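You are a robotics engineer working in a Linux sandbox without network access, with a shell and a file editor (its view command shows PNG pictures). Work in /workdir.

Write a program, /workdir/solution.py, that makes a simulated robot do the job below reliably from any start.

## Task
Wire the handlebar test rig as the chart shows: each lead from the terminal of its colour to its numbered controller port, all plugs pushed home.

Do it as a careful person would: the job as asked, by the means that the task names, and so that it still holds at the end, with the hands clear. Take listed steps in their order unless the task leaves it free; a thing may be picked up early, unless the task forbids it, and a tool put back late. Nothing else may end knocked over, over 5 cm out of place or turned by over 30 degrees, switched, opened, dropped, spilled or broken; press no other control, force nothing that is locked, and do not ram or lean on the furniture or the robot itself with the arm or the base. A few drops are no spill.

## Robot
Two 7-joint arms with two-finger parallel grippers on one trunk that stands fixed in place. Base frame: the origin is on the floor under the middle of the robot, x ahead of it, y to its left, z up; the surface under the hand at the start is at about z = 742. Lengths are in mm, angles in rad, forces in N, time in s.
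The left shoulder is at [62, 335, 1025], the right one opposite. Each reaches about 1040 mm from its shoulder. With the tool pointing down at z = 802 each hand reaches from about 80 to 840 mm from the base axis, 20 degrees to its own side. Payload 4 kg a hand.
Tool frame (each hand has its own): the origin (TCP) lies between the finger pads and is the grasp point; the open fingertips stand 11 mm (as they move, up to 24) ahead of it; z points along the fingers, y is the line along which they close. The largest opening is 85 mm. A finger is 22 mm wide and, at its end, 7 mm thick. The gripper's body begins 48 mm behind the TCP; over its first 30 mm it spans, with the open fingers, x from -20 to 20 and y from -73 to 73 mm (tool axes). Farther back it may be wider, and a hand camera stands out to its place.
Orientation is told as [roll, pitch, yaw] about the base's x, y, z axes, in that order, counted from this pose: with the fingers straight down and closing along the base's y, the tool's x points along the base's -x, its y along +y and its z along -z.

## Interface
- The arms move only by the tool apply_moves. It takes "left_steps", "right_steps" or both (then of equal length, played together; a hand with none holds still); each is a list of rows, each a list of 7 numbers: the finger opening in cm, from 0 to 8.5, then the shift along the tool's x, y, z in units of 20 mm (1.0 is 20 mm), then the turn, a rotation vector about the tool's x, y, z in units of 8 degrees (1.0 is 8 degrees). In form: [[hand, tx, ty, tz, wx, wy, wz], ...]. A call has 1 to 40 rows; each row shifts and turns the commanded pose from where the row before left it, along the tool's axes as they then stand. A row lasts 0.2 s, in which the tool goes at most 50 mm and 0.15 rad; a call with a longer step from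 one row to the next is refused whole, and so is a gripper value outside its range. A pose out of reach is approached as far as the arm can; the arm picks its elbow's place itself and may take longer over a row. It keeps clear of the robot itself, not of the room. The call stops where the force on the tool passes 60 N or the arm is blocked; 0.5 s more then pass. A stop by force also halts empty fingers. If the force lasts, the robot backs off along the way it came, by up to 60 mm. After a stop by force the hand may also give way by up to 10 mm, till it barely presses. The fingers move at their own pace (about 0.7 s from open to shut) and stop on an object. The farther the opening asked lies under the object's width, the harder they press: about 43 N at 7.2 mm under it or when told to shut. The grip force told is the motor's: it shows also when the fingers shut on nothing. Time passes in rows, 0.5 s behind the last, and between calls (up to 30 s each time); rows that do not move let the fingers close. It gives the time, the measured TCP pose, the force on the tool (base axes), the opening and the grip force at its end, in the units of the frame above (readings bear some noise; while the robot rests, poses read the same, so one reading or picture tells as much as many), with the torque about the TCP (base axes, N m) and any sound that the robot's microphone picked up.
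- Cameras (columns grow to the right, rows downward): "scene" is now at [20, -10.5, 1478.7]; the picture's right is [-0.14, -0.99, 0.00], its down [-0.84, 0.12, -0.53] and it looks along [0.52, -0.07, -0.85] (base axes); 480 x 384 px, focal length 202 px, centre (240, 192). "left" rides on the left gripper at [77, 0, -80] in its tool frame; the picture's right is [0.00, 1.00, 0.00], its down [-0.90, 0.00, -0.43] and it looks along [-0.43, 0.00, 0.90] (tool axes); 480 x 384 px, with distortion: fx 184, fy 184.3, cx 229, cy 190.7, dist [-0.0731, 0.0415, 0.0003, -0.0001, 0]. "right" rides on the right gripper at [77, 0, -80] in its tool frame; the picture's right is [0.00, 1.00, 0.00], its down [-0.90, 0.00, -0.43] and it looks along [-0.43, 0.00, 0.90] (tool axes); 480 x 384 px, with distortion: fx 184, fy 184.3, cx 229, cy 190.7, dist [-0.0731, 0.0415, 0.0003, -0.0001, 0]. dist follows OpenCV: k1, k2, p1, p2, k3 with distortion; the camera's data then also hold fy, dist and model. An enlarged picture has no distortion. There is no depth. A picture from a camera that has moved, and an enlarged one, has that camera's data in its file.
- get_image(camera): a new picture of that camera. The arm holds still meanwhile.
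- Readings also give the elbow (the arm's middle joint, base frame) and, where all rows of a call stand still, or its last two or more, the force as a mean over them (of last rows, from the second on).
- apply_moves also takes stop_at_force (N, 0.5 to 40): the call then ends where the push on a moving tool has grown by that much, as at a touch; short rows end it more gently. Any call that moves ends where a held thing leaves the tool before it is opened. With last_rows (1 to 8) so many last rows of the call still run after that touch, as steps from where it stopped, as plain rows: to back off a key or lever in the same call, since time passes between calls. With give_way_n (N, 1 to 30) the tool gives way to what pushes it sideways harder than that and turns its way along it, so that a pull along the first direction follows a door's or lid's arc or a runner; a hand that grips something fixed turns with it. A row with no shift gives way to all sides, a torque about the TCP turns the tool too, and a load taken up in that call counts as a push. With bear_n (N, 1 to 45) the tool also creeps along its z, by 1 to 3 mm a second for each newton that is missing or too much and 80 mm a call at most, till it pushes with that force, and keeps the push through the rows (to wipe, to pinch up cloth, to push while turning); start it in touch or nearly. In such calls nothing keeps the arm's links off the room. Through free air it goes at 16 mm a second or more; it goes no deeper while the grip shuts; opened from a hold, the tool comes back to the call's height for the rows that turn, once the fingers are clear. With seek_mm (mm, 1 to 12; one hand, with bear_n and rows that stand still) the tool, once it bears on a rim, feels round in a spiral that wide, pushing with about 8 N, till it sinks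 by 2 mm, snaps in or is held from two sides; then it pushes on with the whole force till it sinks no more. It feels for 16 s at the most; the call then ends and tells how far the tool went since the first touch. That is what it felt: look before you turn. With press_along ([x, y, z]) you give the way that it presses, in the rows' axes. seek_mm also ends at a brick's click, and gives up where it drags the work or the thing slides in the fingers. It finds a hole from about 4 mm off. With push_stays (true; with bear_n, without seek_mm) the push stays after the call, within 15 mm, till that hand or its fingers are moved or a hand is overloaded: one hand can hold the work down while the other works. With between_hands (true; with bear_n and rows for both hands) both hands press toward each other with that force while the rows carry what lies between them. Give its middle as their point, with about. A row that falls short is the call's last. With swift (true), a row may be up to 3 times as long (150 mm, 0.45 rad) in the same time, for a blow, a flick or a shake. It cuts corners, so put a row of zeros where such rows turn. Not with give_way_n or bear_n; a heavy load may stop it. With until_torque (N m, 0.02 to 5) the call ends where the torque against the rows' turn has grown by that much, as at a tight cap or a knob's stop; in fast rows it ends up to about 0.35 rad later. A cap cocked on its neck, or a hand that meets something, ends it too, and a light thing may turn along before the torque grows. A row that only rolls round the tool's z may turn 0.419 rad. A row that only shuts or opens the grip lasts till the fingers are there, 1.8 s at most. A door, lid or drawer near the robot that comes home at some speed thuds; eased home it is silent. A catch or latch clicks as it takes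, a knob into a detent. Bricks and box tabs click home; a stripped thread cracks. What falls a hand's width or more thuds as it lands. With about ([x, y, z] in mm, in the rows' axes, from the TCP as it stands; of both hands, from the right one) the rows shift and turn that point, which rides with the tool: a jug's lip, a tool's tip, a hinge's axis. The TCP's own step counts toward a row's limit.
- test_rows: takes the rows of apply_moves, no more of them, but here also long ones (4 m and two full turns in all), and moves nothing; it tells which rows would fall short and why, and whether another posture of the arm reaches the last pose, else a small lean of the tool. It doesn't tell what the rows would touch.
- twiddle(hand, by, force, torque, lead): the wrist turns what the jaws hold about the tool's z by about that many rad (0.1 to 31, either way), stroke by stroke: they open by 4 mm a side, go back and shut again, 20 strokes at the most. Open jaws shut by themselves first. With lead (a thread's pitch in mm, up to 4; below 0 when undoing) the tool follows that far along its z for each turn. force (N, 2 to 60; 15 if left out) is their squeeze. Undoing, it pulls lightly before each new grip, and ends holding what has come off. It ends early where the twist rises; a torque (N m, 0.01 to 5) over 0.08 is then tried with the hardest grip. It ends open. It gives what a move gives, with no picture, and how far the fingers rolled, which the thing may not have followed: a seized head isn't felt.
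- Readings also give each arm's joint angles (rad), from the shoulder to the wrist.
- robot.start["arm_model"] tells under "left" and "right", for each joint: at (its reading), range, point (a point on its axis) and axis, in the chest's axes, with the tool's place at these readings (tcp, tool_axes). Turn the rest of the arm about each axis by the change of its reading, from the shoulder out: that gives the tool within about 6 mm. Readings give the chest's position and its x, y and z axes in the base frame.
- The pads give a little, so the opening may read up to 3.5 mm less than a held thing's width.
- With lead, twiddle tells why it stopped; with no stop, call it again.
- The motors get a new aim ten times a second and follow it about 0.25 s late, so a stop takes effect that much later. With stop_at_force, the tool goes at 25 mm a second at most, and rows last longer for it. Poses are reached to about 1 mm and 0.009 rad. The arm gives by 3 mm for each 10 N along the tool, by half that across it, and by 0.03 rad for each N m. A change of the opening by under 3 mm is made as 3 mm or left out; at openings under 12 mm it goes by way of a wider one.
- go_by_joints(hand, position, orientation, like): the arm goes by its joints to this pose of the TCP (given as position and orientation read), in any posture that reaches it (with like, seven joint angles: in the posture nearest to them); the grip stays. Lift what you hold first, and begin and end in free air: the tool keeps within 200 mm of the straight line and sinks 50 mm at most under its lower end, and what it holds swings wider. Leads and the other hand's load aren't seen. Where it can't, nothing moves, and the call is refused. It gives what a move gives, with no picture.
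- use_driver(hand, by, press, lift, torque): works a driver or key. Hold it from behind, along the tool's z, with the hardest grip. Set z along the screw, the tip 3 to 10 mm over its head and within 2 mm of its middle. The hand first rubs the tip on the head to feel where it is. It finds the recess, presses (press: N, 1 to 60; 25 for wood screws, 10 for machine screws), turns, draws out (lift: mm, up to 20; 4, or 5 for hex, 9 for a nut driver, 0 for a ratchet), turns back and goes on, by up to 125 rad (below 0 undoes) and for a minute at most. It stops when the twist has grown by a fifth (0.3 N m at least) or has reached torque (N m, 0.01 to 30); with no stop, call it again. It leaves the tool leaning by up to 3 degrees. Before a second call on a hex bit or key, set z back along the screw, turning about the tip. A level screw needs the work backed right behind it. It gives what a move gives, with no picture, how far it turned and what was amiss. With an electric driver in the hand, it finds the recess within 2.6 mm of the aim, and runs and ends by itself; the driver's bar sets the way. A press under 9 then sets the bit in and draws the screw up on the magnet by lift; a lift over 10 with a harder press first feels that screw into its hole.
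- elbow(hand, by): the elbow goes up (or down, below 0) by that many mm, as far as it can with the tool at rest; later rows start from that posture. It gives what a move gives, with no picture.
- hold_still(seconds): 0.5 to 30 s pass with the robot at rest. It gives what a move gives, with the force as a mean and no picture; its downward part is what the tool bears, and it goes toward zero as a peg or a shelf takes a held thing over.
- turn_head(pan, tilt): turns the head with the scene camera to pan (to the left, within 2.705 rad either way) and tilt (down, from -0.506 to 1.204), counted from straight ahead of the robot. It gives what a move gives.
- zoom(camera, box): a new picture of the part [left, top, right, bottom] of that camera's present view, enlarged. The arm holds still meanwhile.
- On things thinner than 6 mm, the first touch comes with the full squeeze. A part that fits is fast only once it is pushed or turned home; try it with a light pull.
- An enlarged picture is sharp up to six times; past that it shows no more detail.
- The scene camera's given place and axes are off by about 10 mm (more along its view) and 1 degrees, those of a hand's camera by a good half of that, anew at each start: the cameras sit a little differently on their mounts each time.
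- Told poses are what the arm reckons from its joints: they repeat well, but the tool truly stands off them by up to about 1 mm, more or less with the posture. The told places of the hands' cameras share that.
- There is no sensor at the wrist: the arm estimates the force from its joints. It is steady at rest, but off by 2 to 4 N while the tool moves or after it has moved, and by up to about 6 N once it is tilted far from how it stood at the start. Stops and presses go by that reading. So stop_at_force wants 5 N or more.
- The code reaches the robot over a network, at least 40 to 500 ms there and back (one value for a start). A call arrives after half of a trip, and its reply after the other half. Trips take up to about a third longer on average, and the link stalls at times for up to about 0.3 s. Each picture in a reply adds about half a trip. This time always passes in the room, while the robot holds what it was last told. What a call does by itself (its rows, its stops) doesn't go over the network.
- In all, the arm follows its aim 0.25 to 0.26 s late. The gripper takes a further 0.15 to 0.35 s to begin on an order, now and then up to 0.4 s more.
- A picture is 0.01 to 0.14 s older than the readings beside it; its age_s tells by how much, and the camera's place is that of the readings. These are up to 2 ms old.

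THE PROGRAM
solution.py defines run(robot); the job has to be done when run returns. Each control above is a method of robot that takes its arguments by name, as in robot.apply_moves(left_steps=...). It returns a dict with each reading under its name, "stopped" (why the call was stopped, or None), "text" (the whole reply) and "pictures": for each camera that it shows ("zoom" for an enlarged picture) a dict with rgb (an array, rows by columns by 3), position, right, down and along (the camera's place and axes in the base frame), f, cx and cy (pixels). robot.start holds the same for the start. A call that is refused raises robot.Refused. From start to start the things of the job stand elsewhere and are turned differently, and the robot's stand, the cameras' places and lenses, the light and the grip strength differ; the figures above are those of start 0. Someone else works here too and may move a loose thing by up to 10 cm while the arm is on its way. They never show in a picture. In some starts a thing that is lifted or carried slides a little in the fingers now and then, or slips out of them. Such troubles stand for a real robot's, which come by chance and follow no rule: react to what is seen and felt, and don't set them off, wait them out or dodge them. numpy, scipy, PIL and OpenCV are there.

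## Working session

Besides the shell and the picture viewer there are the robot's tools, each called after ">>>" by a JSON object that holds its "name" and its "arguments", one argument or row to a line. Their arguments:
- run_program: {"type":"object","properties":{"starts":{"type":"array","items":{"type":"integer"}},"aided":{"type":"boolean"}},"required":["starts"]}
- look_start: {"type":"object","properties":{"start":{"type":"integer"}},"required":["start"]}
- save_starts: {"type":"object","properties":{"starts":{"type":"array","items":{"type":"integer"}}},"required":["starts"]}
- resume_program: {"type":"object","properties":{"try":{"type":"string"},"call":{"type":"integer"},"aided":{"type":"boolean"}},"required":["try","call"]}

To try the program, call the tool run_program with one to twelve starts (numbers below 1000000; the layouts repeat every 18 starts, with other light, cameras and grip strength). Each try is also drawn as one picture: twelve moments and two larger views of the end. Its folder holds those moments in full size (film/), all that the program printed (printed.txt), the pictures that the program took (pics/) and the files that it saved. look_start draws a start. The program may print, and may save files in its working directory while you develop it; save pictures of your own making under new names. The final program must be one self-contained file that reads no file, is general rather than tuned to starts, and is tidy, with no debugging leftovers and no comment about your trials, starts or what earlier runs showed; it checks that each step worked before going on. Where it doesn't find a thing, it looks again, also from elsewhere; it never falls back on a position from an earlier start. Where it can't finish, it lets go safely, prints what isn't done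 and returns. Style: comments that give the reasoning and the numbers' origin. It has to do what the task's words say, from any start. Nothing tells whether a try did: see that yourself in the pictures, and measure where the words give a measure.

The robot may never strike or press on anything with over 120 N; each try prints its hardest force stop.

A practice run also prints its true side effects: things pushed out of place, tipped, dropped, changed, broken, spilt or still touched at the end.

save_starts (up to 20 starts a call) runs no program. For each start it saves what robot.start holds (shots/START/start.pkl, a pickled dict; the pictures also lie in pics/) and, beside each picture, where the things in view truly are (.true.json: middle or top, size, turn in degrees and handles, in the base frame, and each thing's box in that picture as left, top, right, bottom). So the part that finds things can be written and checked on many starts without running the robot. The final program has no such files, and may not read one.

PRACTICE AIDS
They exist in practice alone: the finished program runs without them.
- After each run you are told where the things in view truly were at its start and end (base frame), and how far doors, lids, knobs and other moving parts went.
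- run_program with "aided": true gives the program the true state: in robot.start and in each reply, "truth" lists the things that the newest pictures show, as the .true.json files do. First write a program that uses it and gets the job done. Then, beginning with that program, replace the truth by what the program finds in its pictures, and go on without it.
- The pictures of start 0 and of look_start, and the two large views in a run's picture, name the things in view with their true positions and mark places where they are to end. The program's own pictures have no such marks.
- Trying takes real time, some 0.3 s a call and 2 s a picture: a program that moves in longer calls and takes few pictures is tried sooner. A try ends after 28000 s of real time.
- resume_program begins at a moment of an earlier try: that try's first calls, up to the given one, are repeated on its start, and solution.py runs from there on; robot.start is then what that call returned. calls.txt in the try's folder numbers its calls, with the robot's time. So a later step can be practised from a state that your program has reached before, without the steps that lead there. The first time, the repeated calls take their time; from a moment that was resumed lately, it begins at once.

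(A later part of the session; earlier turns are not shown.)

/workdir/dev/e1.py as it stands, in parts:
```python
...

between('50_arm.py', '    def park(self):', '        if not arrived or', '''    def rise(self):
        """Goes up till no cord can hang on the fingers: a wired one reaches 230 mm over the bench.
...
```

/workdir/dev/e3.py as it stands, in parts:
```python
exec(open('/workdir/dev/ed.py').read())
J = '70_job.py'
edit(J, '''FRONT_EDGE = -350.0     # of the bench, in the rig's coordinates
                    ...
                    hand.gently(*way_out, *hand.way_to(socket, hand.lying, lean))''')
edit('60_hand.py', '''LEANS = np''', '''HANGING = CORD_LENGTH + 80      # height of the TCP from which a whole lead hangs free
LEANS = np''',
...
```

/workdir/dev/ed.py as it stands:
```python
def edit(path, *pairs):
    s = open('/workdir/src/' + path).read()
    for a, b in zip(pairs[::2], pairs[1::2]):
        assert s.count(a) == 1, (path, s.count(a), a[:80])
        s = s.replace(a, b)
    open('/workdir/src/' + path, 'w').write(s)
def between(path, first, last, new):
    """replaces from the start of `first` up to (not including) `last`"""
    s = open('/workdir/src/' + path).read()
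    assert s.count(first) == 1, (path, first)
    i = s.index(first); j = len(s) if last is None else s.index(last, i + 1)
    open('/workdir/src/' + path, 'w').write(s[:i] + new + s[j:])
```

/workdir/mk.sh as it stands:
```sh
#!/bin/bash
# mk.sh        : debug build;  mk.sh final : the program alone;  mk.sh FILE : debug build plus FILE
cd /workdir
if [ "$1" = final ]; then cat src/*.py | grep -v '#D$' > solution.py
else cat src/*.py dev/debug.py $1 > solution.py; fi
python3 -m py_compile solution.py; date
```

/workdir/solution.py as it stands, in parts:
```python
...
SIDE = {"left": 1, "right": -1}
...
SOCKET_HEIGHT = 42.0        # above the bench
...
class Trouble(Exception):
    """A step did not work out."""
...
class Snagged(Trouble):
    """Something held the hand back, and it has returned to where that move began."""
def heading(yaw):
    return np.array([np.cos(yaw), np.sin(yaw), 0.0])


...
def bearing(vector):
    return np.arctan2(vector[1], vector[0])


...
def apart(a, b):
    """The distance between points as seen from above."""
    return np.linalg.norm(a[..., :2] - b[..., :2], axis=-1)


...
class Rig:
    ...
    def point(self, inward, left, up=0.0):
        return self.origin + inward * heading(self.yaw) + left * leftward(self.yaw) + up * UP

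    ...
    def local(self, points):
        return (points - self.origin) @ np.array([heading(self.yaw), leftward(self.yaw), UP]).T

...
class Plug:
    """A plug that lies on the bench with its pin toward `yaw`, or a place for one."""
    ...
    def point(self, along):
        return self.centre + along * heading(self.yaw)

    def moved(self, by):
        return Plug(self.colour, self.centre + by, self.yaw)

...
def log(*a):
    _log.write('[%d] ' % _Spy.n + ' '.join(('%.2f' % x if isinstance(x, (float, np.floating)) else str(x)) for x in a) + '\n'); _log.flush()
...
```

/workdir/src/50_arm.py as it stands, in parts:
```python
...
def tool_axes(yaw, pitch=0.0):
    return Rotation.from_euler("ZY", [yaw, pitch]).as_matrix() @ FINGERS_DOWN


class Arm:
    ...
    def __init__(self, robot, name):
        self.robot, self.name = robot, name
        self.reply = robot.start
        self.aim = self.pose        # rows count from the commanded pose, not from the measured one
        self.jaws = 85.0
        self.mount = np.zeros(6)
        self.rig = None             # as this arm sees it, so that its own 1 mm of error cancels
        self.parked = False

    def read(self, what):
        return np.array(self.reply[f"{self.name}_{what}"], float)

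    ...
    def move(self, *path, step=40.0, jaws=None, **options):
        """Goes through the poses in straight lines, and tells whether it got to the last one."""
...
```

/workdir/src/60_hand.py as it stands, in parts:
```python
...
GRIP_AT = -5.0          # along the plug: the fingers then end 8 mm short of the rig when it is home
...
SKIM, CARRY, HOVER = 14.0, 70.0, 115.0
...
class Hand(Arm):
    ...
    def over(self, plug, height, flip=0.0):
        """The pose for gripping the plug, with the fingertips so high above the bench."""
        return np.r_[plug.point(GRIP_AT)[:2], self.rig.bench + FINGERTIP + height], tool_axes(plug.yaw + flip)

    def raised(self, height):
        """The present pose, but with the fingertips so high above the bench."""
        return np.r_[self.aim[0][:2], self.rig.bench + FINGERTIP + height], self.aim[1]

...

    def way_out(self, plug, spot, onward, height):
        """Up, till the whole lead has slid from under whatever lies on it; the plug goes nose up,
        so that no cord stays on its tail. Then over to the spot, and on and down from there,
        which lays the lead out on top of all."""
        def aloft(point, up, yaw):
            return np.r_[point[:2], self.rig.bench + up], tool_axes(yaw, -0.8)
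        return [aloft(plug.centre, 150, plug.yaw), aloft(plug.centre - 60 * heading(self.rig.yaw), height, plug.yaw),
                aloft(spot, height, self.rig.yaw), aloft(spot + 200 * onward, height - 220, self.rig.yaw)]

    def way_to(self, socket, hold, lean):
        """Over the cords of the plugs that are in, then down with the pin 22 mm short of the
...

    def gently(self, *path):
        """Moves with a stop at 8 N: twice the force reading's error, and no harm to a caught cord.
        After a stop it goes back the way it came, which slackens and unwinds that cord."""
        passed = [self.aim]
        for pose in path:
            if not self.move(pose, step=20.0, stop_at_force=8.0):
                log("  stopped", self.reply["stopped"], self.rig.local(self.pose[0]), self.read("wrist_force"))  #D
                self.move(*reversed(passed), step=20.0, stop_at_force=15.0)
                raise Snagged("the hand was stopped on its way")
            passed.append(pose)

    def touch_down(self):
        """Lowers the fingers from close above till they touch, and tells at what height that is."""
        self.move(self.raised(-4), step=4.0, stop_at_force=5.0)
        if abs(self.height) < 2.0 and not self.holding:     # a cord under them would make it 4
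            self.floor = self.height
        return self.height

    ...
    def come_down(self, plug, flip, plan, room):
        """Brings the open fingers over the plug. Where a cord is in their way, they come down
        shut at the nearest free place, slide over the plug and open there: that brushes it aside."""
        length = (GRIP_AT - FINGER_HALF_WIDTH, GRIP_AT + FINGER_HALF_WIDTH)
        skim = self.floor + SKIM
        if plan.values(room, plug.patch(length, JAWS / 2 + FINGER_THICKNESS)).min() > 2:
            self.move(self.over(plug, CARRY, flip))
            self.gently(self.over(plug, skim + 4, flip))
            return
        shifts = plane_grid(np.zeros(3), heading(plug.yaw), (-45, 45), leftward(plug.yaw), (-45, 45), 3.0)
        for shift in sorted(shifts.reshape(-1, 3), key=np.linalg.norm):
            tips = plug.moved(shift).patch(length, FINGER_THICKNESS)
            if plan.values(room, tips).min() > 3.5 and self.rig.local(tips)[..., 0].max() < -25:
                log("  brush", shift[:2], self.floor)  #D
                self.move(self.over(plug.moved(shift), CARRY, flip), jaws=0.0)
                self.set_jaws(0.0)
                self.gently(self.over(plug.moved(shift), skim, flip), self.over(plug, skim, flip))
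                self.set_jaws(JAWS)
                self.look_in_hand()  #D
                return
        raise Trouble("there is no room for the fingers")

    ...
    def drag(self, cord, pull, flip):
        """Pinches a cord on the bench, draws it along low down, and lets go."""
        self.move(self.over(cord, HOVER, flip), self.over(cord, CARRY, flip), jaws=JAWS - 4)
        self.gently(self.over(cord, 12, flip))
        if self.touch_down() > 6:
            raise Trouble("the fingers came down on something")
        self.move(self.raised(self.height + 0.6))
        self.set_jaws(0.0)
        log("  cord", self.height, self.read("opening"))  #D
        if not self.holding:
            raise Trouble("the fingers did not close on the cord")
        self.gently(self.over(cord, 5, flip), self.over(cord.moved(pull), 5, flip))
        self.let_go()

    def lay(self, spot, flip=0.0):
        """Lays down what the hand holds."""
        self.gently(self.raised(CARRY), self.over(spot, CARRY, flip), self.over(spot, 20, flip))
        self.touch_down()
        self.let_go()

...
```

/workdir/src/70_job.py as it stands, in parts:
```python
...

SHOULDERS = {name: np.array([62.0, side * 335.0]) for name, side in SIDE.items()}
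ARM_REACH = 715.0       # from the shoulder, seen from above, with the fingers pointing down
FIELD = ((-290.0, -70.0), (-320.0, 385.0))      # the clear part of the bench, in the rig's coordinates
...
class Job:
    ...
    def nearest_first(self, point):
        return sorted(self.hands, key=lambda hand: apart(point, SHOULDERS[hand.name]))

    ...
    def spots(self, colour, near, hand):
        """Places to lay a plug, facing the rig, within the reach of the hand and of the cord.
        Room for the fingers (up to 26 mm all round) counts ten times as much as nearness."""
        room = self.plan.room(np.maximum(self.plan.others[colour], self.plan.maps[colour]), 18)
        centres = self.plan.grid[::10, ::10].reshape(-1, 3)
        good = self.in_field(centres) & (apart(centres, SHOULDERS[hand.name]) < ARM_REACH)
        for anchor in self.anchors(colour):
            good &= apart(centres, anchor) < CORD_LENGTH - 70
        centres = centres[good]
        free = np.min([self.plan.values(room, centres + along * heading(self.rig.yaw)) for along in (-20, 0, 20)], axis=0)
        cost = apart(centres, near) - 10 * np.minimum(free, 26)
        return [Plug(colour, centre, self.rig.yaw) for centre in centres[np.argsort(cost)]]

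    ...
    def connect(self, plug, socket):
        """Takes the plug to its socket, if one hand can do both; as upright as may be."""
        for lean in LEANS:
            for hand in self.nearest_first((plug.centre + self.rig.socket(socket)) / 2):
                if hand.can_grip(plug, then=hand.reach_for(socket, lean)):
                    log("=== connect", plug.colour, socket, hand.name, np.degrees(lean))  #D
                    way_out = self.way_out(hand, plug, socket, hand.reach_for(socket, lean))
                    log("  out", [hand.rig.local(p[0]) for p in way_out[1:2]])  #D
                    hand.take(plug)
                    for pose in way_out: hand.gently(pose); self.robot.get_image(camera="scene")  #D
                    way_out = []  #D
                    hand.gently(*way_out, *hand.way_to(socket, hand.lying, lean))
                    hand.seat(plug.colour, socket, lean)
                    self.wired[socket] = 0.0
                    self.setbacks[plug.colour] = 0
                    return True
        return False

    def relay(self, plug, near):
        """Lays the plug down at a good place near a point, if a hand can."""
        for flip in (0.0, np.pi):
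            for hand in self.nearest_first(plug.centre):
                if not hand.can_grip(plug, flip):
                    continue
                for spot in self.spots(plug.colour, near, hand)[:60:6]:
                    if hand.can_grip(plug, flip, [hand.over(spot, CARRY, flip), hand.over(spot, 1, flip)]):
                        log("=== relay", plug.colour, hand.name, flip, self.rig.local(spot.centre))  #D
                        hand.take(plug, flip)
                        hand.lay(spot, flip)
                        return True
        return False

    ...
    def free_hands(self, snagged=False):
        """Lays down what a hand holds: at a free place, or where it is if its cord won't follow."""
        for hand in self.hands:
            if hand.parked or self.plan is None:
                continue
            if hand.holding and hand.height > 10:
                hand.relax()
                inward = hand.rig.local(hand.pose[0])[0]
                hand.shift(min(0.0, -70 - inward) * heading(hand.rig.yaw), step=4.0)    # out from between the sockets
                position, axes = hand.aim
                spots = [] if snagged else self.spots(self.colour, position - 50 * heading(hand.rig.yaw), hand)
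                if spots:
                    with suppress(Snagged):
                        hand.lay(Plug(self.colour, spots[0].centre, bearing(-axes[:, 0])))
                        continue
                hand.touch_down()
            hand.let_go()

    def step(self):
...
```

View /workdir/v/a.png

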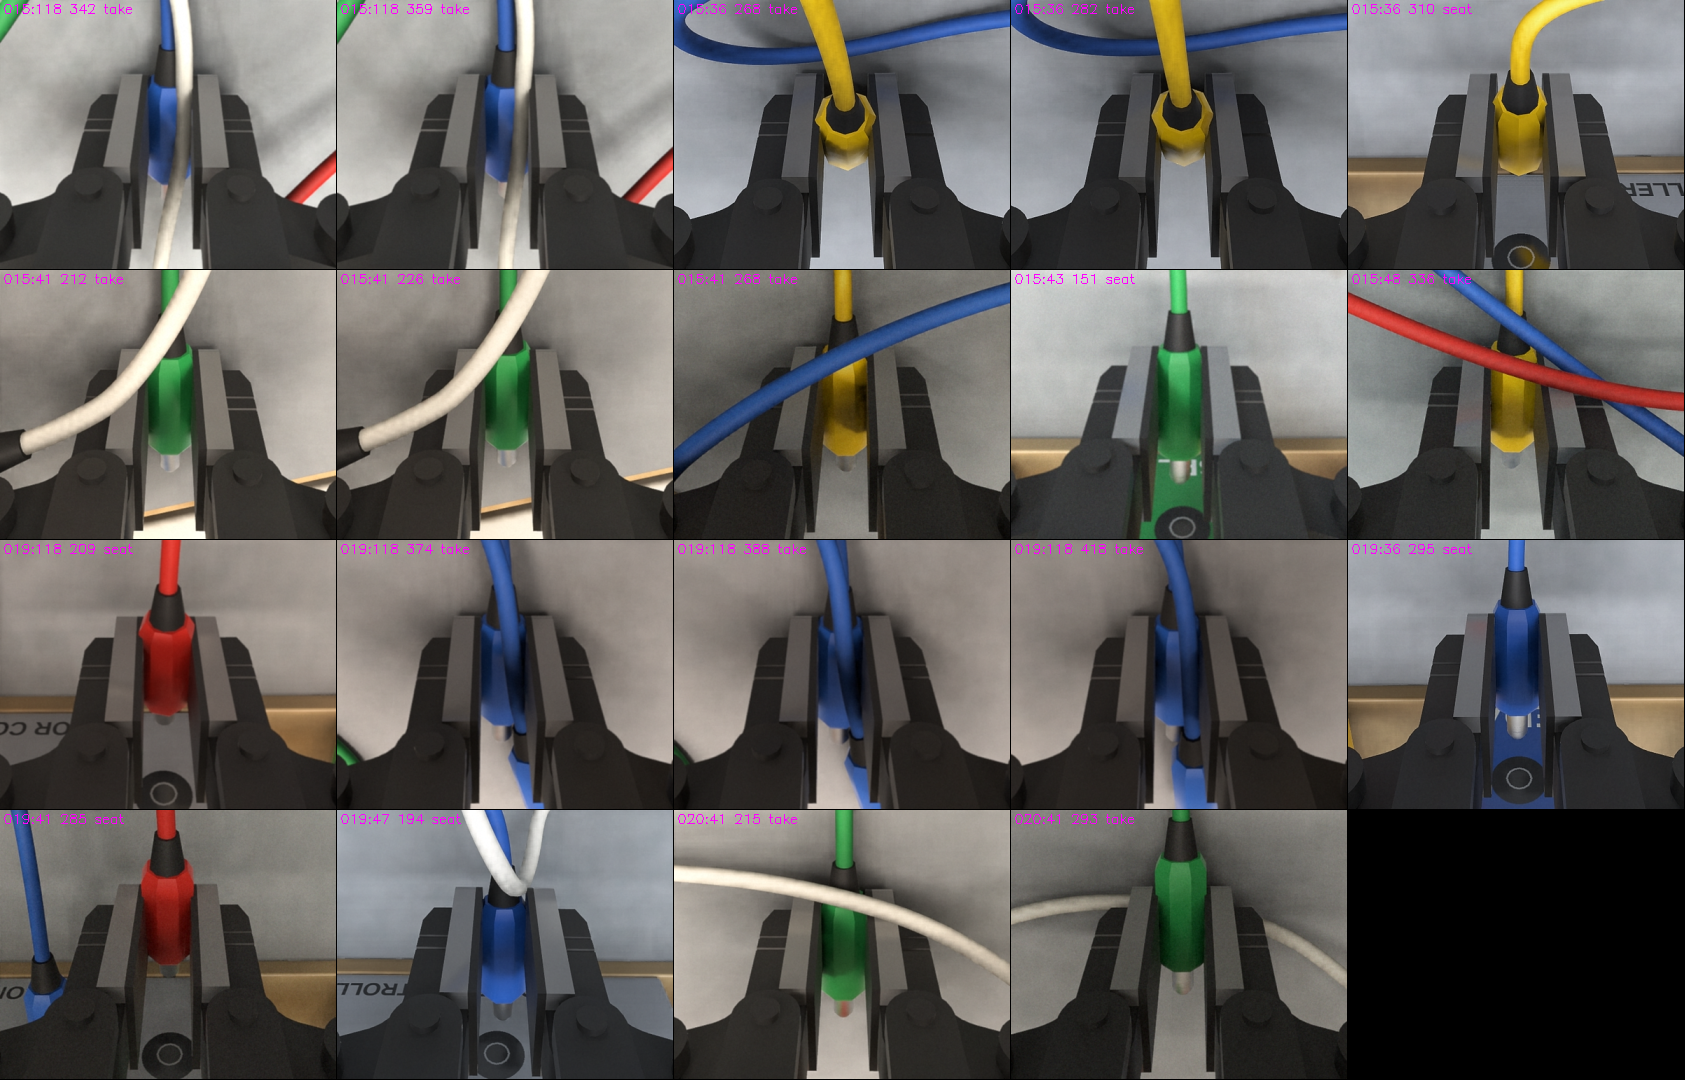

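```bash
cd /workdir && mkdir -p dev/old/src_v5 && cp src/* dev/old/src_v5/ && cat dev/ed.py && python3 - <<'E'
exec(open('/workdir/dev/ed.py').read())
edit('70_job.py','''SHOULDERS = {name: np.array([62.0, side * 335.0]) for name, side in SIDE.items()}
ARM_REACH''','ARM_REACH',
'apart(point, SHOULDERS[hand.name])','apart(point, hand.shoulder)',
'apart(centres, SHOULDERS[hand.name])','apart(centres, hand.shoulder)',
'''                    for pose in way_out: hand.gently(pose); self.robot.get_image(camera="scene")  #D
                    way_out = []  #D
''','',
'''                position, axes = hand.aim
                spots = [] if snagged else self.spots(self.colour, position - 50 * heading(hand.rig.yaw), hand)
                if spots:
                    with suppress(Snagged):
                        hand.lay(Plug(self.colour, spots[0].centre, bearing(-axes[:, 0])))
                        continue
                hand.touch_down()
            hand.let_go()
''','''                here = hand.beneath(self.colour)
                spots = [] if snagged else self.spots(self.colour, here.centre - 50 * heading(hand.rig.yaw), hand)
                for centre in [spot.centre for spot in spots[:1]] + [here.centre]:
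                    with suppress(Trouble):
                        hand.lower(Plug(self.colour, centre, here.yaw))
                        break
                hand.touch_down()
            hand.let_go()
''',
'''                        hand.lay(spot, flip)
''','''                        hand.lower(spot, flip)
                        hand.touch_down()
                        hand.let_go()
''')
edit('50_arm.py','''        self.robot, self.name = robot, name
        self.reply''','''        self.robot, self.name = robot, name
        self.shoulder = np.array([62.0, SIDE[name] * 335.0, 1025.0])
        self.reply''')
between('60_hand.py','    def way_out(self, plug, spot','''aloft(spot, height, self.rig.yaw), aloft(spot + 200 * onward, height - 220, self.rig.yaw)]
''','''    def way_out(self, plug, spot, onward, height):
        """Up, till the whole lead has slid from under whatever lies on it. The plug first goes nose
        up and toward the rig, where a wired cord that rides on its tail is drawn straight down off
        it. Then over to the spot, and on and down from there, which lays the lead out on top of all."""
        def aloft(point, up):       # pointing away from the shoulder keeps the wrist from the robot's head
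            return np.r_[point[:2], self.rig.bench + up], tool_axes(bearing(point - self.shoulder), -0.8)
        near_rig = self.rig.point(-55, self.rig.local(plug.centre)[1], 180 - SOCKET_HEIGHT)
        return [(near_rig, tool_axes(plug.yaw, -1.0)), aloft(plug.centre - 60 * heading(self.rig.yaw), height),
                aloft(spot, height), aloft(spot + 200 * onward, height - 220)]
''')
between('60_hand.py','    def gently(self, *path):','''            passed.append(pose)
''','''    def gently(self, *path):
        """Moves with a stop at 8 N: twice the force reading's error, and no harm to a caught cord.
        Tilting the hand adds to that error, some 7 N a radian. After a stop it goes back the way it
        came, which slackens and unwinds that cord."""
        passed = [self.aim]
        for pose in path:
            tilt = np.linalg.norm(pose[1][:, 2] - self.aim[1][:, 2])
            arrived = self.move(pose, step=20.0, stop_at_force=float(8 + 7 * tilt))
            if self.reply["stopped"]:
                log("  stopped", self.reply["stopped"], self.rig.local(self.pose[0]), self.read("wrist_force"))  #D
                self.move(*reversed(passed), step=20.0, stop_at_force=15.0)
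                raise Snagged("the hand was stopped on its way")
            passed.append(self.aim)
            if pose[0][2] > self.rig.bench + 160: self.robot.get_image(camera="scene")  #D
        if not arrived:
            raise Trouble("the arm does not reach")
''')
between('60_hand.py','    def lay(self, spot, flip=0.0):','''        self.let_go()

    def let_go''','''    def lower(self, spot, flip=0.0):
        """Brings what the hand holds close above a spot, with the fingers straight down."""
        self.gently(self.raised(max(self.height, CARRY)), self.over(spot, CARRY, flip), self.over(spot, 20, flip))

    def let_go''')
edit('60_hand.py','''    def raised(self, height):''','''    def beneath(self, colour):
        """Where the held plug would lie if it were set straight down."""
        position, axes = self.aim
        yaw = bearing(-axes[:, 0])
        return Plug(colour, position - GRIP_AT * heading(yaw), yaw)

    def raised(self, height):''',
'''        shut at the nearest free place, slide over the plug and open there: that brushes it aside."""''',
'''        shut at the nearest free place, slide over the plug and open there: that brushes it aside.
        They go up to 12 mm too far at first, since a cord springs back."""''',
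'''                self.gently(self.over(plug.moved(shift), skim, flip), self.over(plug, skim, flip))
''','''                beyond = -12 * shift / max(np.linalg.norm(shift), 12)
                self.gently(*(self.over(plug.moved(by), skim, flip) for by in (shift, beyond, 0)))
''')
E
git diff --no-index --stat dev/old/src_v5 src; sed -n '/def free_hands/,/def step/p' src/70_job.py; sed -n '/def lower/,$p' src/60_hand.py; ./mk.sh && python3 -m pyflakes solution.py
```

```text
def edit(path, *pairs):
    s = open('/workdir/src/' + path).read()
    for a, b in zip(pairs[::2], pairs[1::2]):
        assert s.count(a) == 1, (path, s.count(a), a[:80])
        s = s.replace(a, b)
    open('/workdir/src/' + path, 'w').write(s)
def between(path, first, last, new):
    """replaces from the start of `first` up to (not including) `last`"""
    s = open('/workdir/src/' + path).read()
    assert s.count(first) == 1, (path, first)
    i = s.index(first); j = len(s) if last is None else s.index(last, i + 1)
    open('/workdir/src/' + path, 'w').write(s[:i] + new + s[j:])
    def free_hands(self, snagged=False):
        """Lays down what a hand holds: at a free place, or where it is if its cord won't follow."""
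        for hand in self.hands:
            if hand.parked or self.plan is None:
                continue
            if hand.holding and hand.height > 10:
                hand.relax()
                inward = hand.rig.local(hand.pose[0])[0]
                hand.shift(min(0.0, -70 - inward) * heading(hand.rig.yaw), step=4.0)    # out from between the sockets
                here = hand.beneath(self.colour)
                spots = [] if snagged else self.spots(self.colour, here.centre - 50 * heading(hand.rig.yaw), hand)
                for centre in [spot.centre for spot in spots[:1]] + [here.centre]:
                    with suppress(Trouble):
                        hand.lower(Plug(self.colour, centre, here.yaw))
                        break
                hand.touch_down()
            hand.let_go()

    def step(self):
    def lower(self, spot, flip=0.0):
        """Brings what the hand holds close above a spot, with the fingers straight down."""
        self.gently(self.raised(max(self.height, CARRY)), self.over(spot, CARRY, flip), self.over(spot, 20, flip))

    def let_go        self.let_go()

    def let_go(self):
        """Opens, wide enough for a plug that swings round to come free."""
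        self.shift(UP)
        self.set_jaws(36.0 if self.holding else JAWS)
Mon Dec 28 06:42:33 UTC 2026bash: git: command not found
  File "solution.py", line 866
    aloft(spot, height, self.rig.yaw), aloft(spot + 200 * onward, height - 220, self.rig.yaw)]
                                                                                             ^
SyntaxError: unmatched ']'
python3.13: No module named pyflakes
```

```bash
cd /workdir && python3 - <<'E'
exec(open('/workdir/dev/ed.py').read())
edit('60_hand.py','''aloft(spot, height, self.rig.yaw), aloft(spot + 200 * onward, height - 220, self.rig.yaw)]
''','',
'''            raise Trouble("the arm does not reach")
            passed.append(pose)
''','''            raise Trouble("the arm does not reach")
''',
'''    def let_go        self.let_go()

''','')
E
diff dev/old/src_v5/60_hand.py src/60_hand.py; cat mk.sh; ./mk.sh
```

```text
45a46,51
>     def beneath(self, colour):
>         """Where the held plug would lie if it were set straight down."""
>         position, axes = self.aim
>         yaw = bearing(-axes[:, 0])
>         return Plug(colour, position - GRIP_AT * heading(yaw), yaw)
> 
57,63c63,70
<         """Up, till the whole lead has slid from under whatever lies on it; the plug goes nose up,
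<         so that no cord stays on its tail. Then over to the spot, and on and down from there,
<         which lays the lead out on top of all."""
<         def aloft(point, up, yaw):
<             return np.r_[point[:2], self.rig.bench + up], tool_axes(yaw, -0.8)
<         return [aloft(plug.centre, 150, plug.yaw), aloft(plug.centre - 60 * heading(self.rig.yaw), height, plug.yaw),
<                 aloft(spot, height, self.rig.yaw), aloft(spot + 200 * onward, height - 220, self.rig.yaw)]
---
>         """Up, till the whole lead has slid from under whatever lies on it. The plug first goes nose
>         up and toward the rig, where a wired cord that rides on its tail is drawn straight down off
>         it. Then over to the spot, and on and down from there, which lays the lead out on top of all."""
>         def aloft(point, up):       # pointing away from the shoulder keeps the wrist from the robot's head
>             return np.r_[point[:2], self.rig.bench + up], tool_axes(bearing(point - self.shoulder), -0.8)
>         near_rig = self.rig.point(-55, self.rig.local(plug.centre)[1], 180 - SOCKET_HEIGHT)
>         return [(near_rig, tool_axes(plug.yaw, -1.0)), aloft(plug.centre - 60 * heading(self.rig.yaw), height),
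>                 aloft(spot, height), aloft(spot + 200 * onward, height - 220)]
88c95,96
<         After a stop it goes back the way it came, which slackens and unwinds that cord."""
---
>         Tilting the hand adds to that error, some 7 N a radian. After a stop it goes back the way it
>         came, which slackens and unwinds that cord."""
91c99,101
<             if not self.move(pose, step=20.0, stop_at_force=8.0):
---
>             tilt = np.linalg.norm(pose[1][:, 2] - self.aim[1][:, 2])
>             arrived = self.move(pose, step=20.0, stop_at_force=float(8 + 7 * tilt))
>             if self.reply["stopped"]:
95c105,108
<             passed.append(pose)
---
>             passed.append(self.aim)
>             if pose[0][2] > self.rig.bench + 160: self.robot.get_image(camera="scene")  #D
>         if not arrived:
>             raise Trouble("the arm does not reach")
128c141,142
<         shut at the nearest free place, slide over the plug and open there: that brushes it aside."""
---
>         shut at the nearest free place, slide over the plug and open there: that brushes it aside.
>         They go up to 12 mm too far at first, since a cord springs back."""
142c156,157
<                 self.gently(self.over(plug.moved(shift), skim, flip), self.over(plug, skim, flip))
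---
>                 beyond = -12 * shift / max(np.linalg.norm(shift), 12)
>                 self.gently(*(self.over(plug.moved(by), skim, flip) for by in (shift, beyond, 0)))
269,273c284,286
<     def lay(self, spot, flip=0.0):
<         """Lays down what the hand holds."""
<         self.gently(self.raised(CARRY), self.over(spot, CARRY, flip), self.over(spot, 20, flip))
<         self.touch_down()
<         self.let_go()
---
>     def lower(self, spot, flip=0.0):
>         """Brings what the hand holds close above a spot, with the fingers straight down."""
>         self.gently(self.raised(max(self.height, CARRY)), self.over(spot, CARRY, flip), self.over(spot, 20, flip))
#!/bin/bash
# mk.sh        : debug build;  mk.sh final : the program alone;  mk.sh FILE : debug build plus FILE
cd /workdir
if [ "$1" = final ]; then cat src/*.py | grep -v '#D$' > solution.py
else cat src/*.py dev/debug.py $1 > solution.py; fi
python3 -m py_compile solution.py; date
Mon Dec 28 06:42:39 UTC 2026
```

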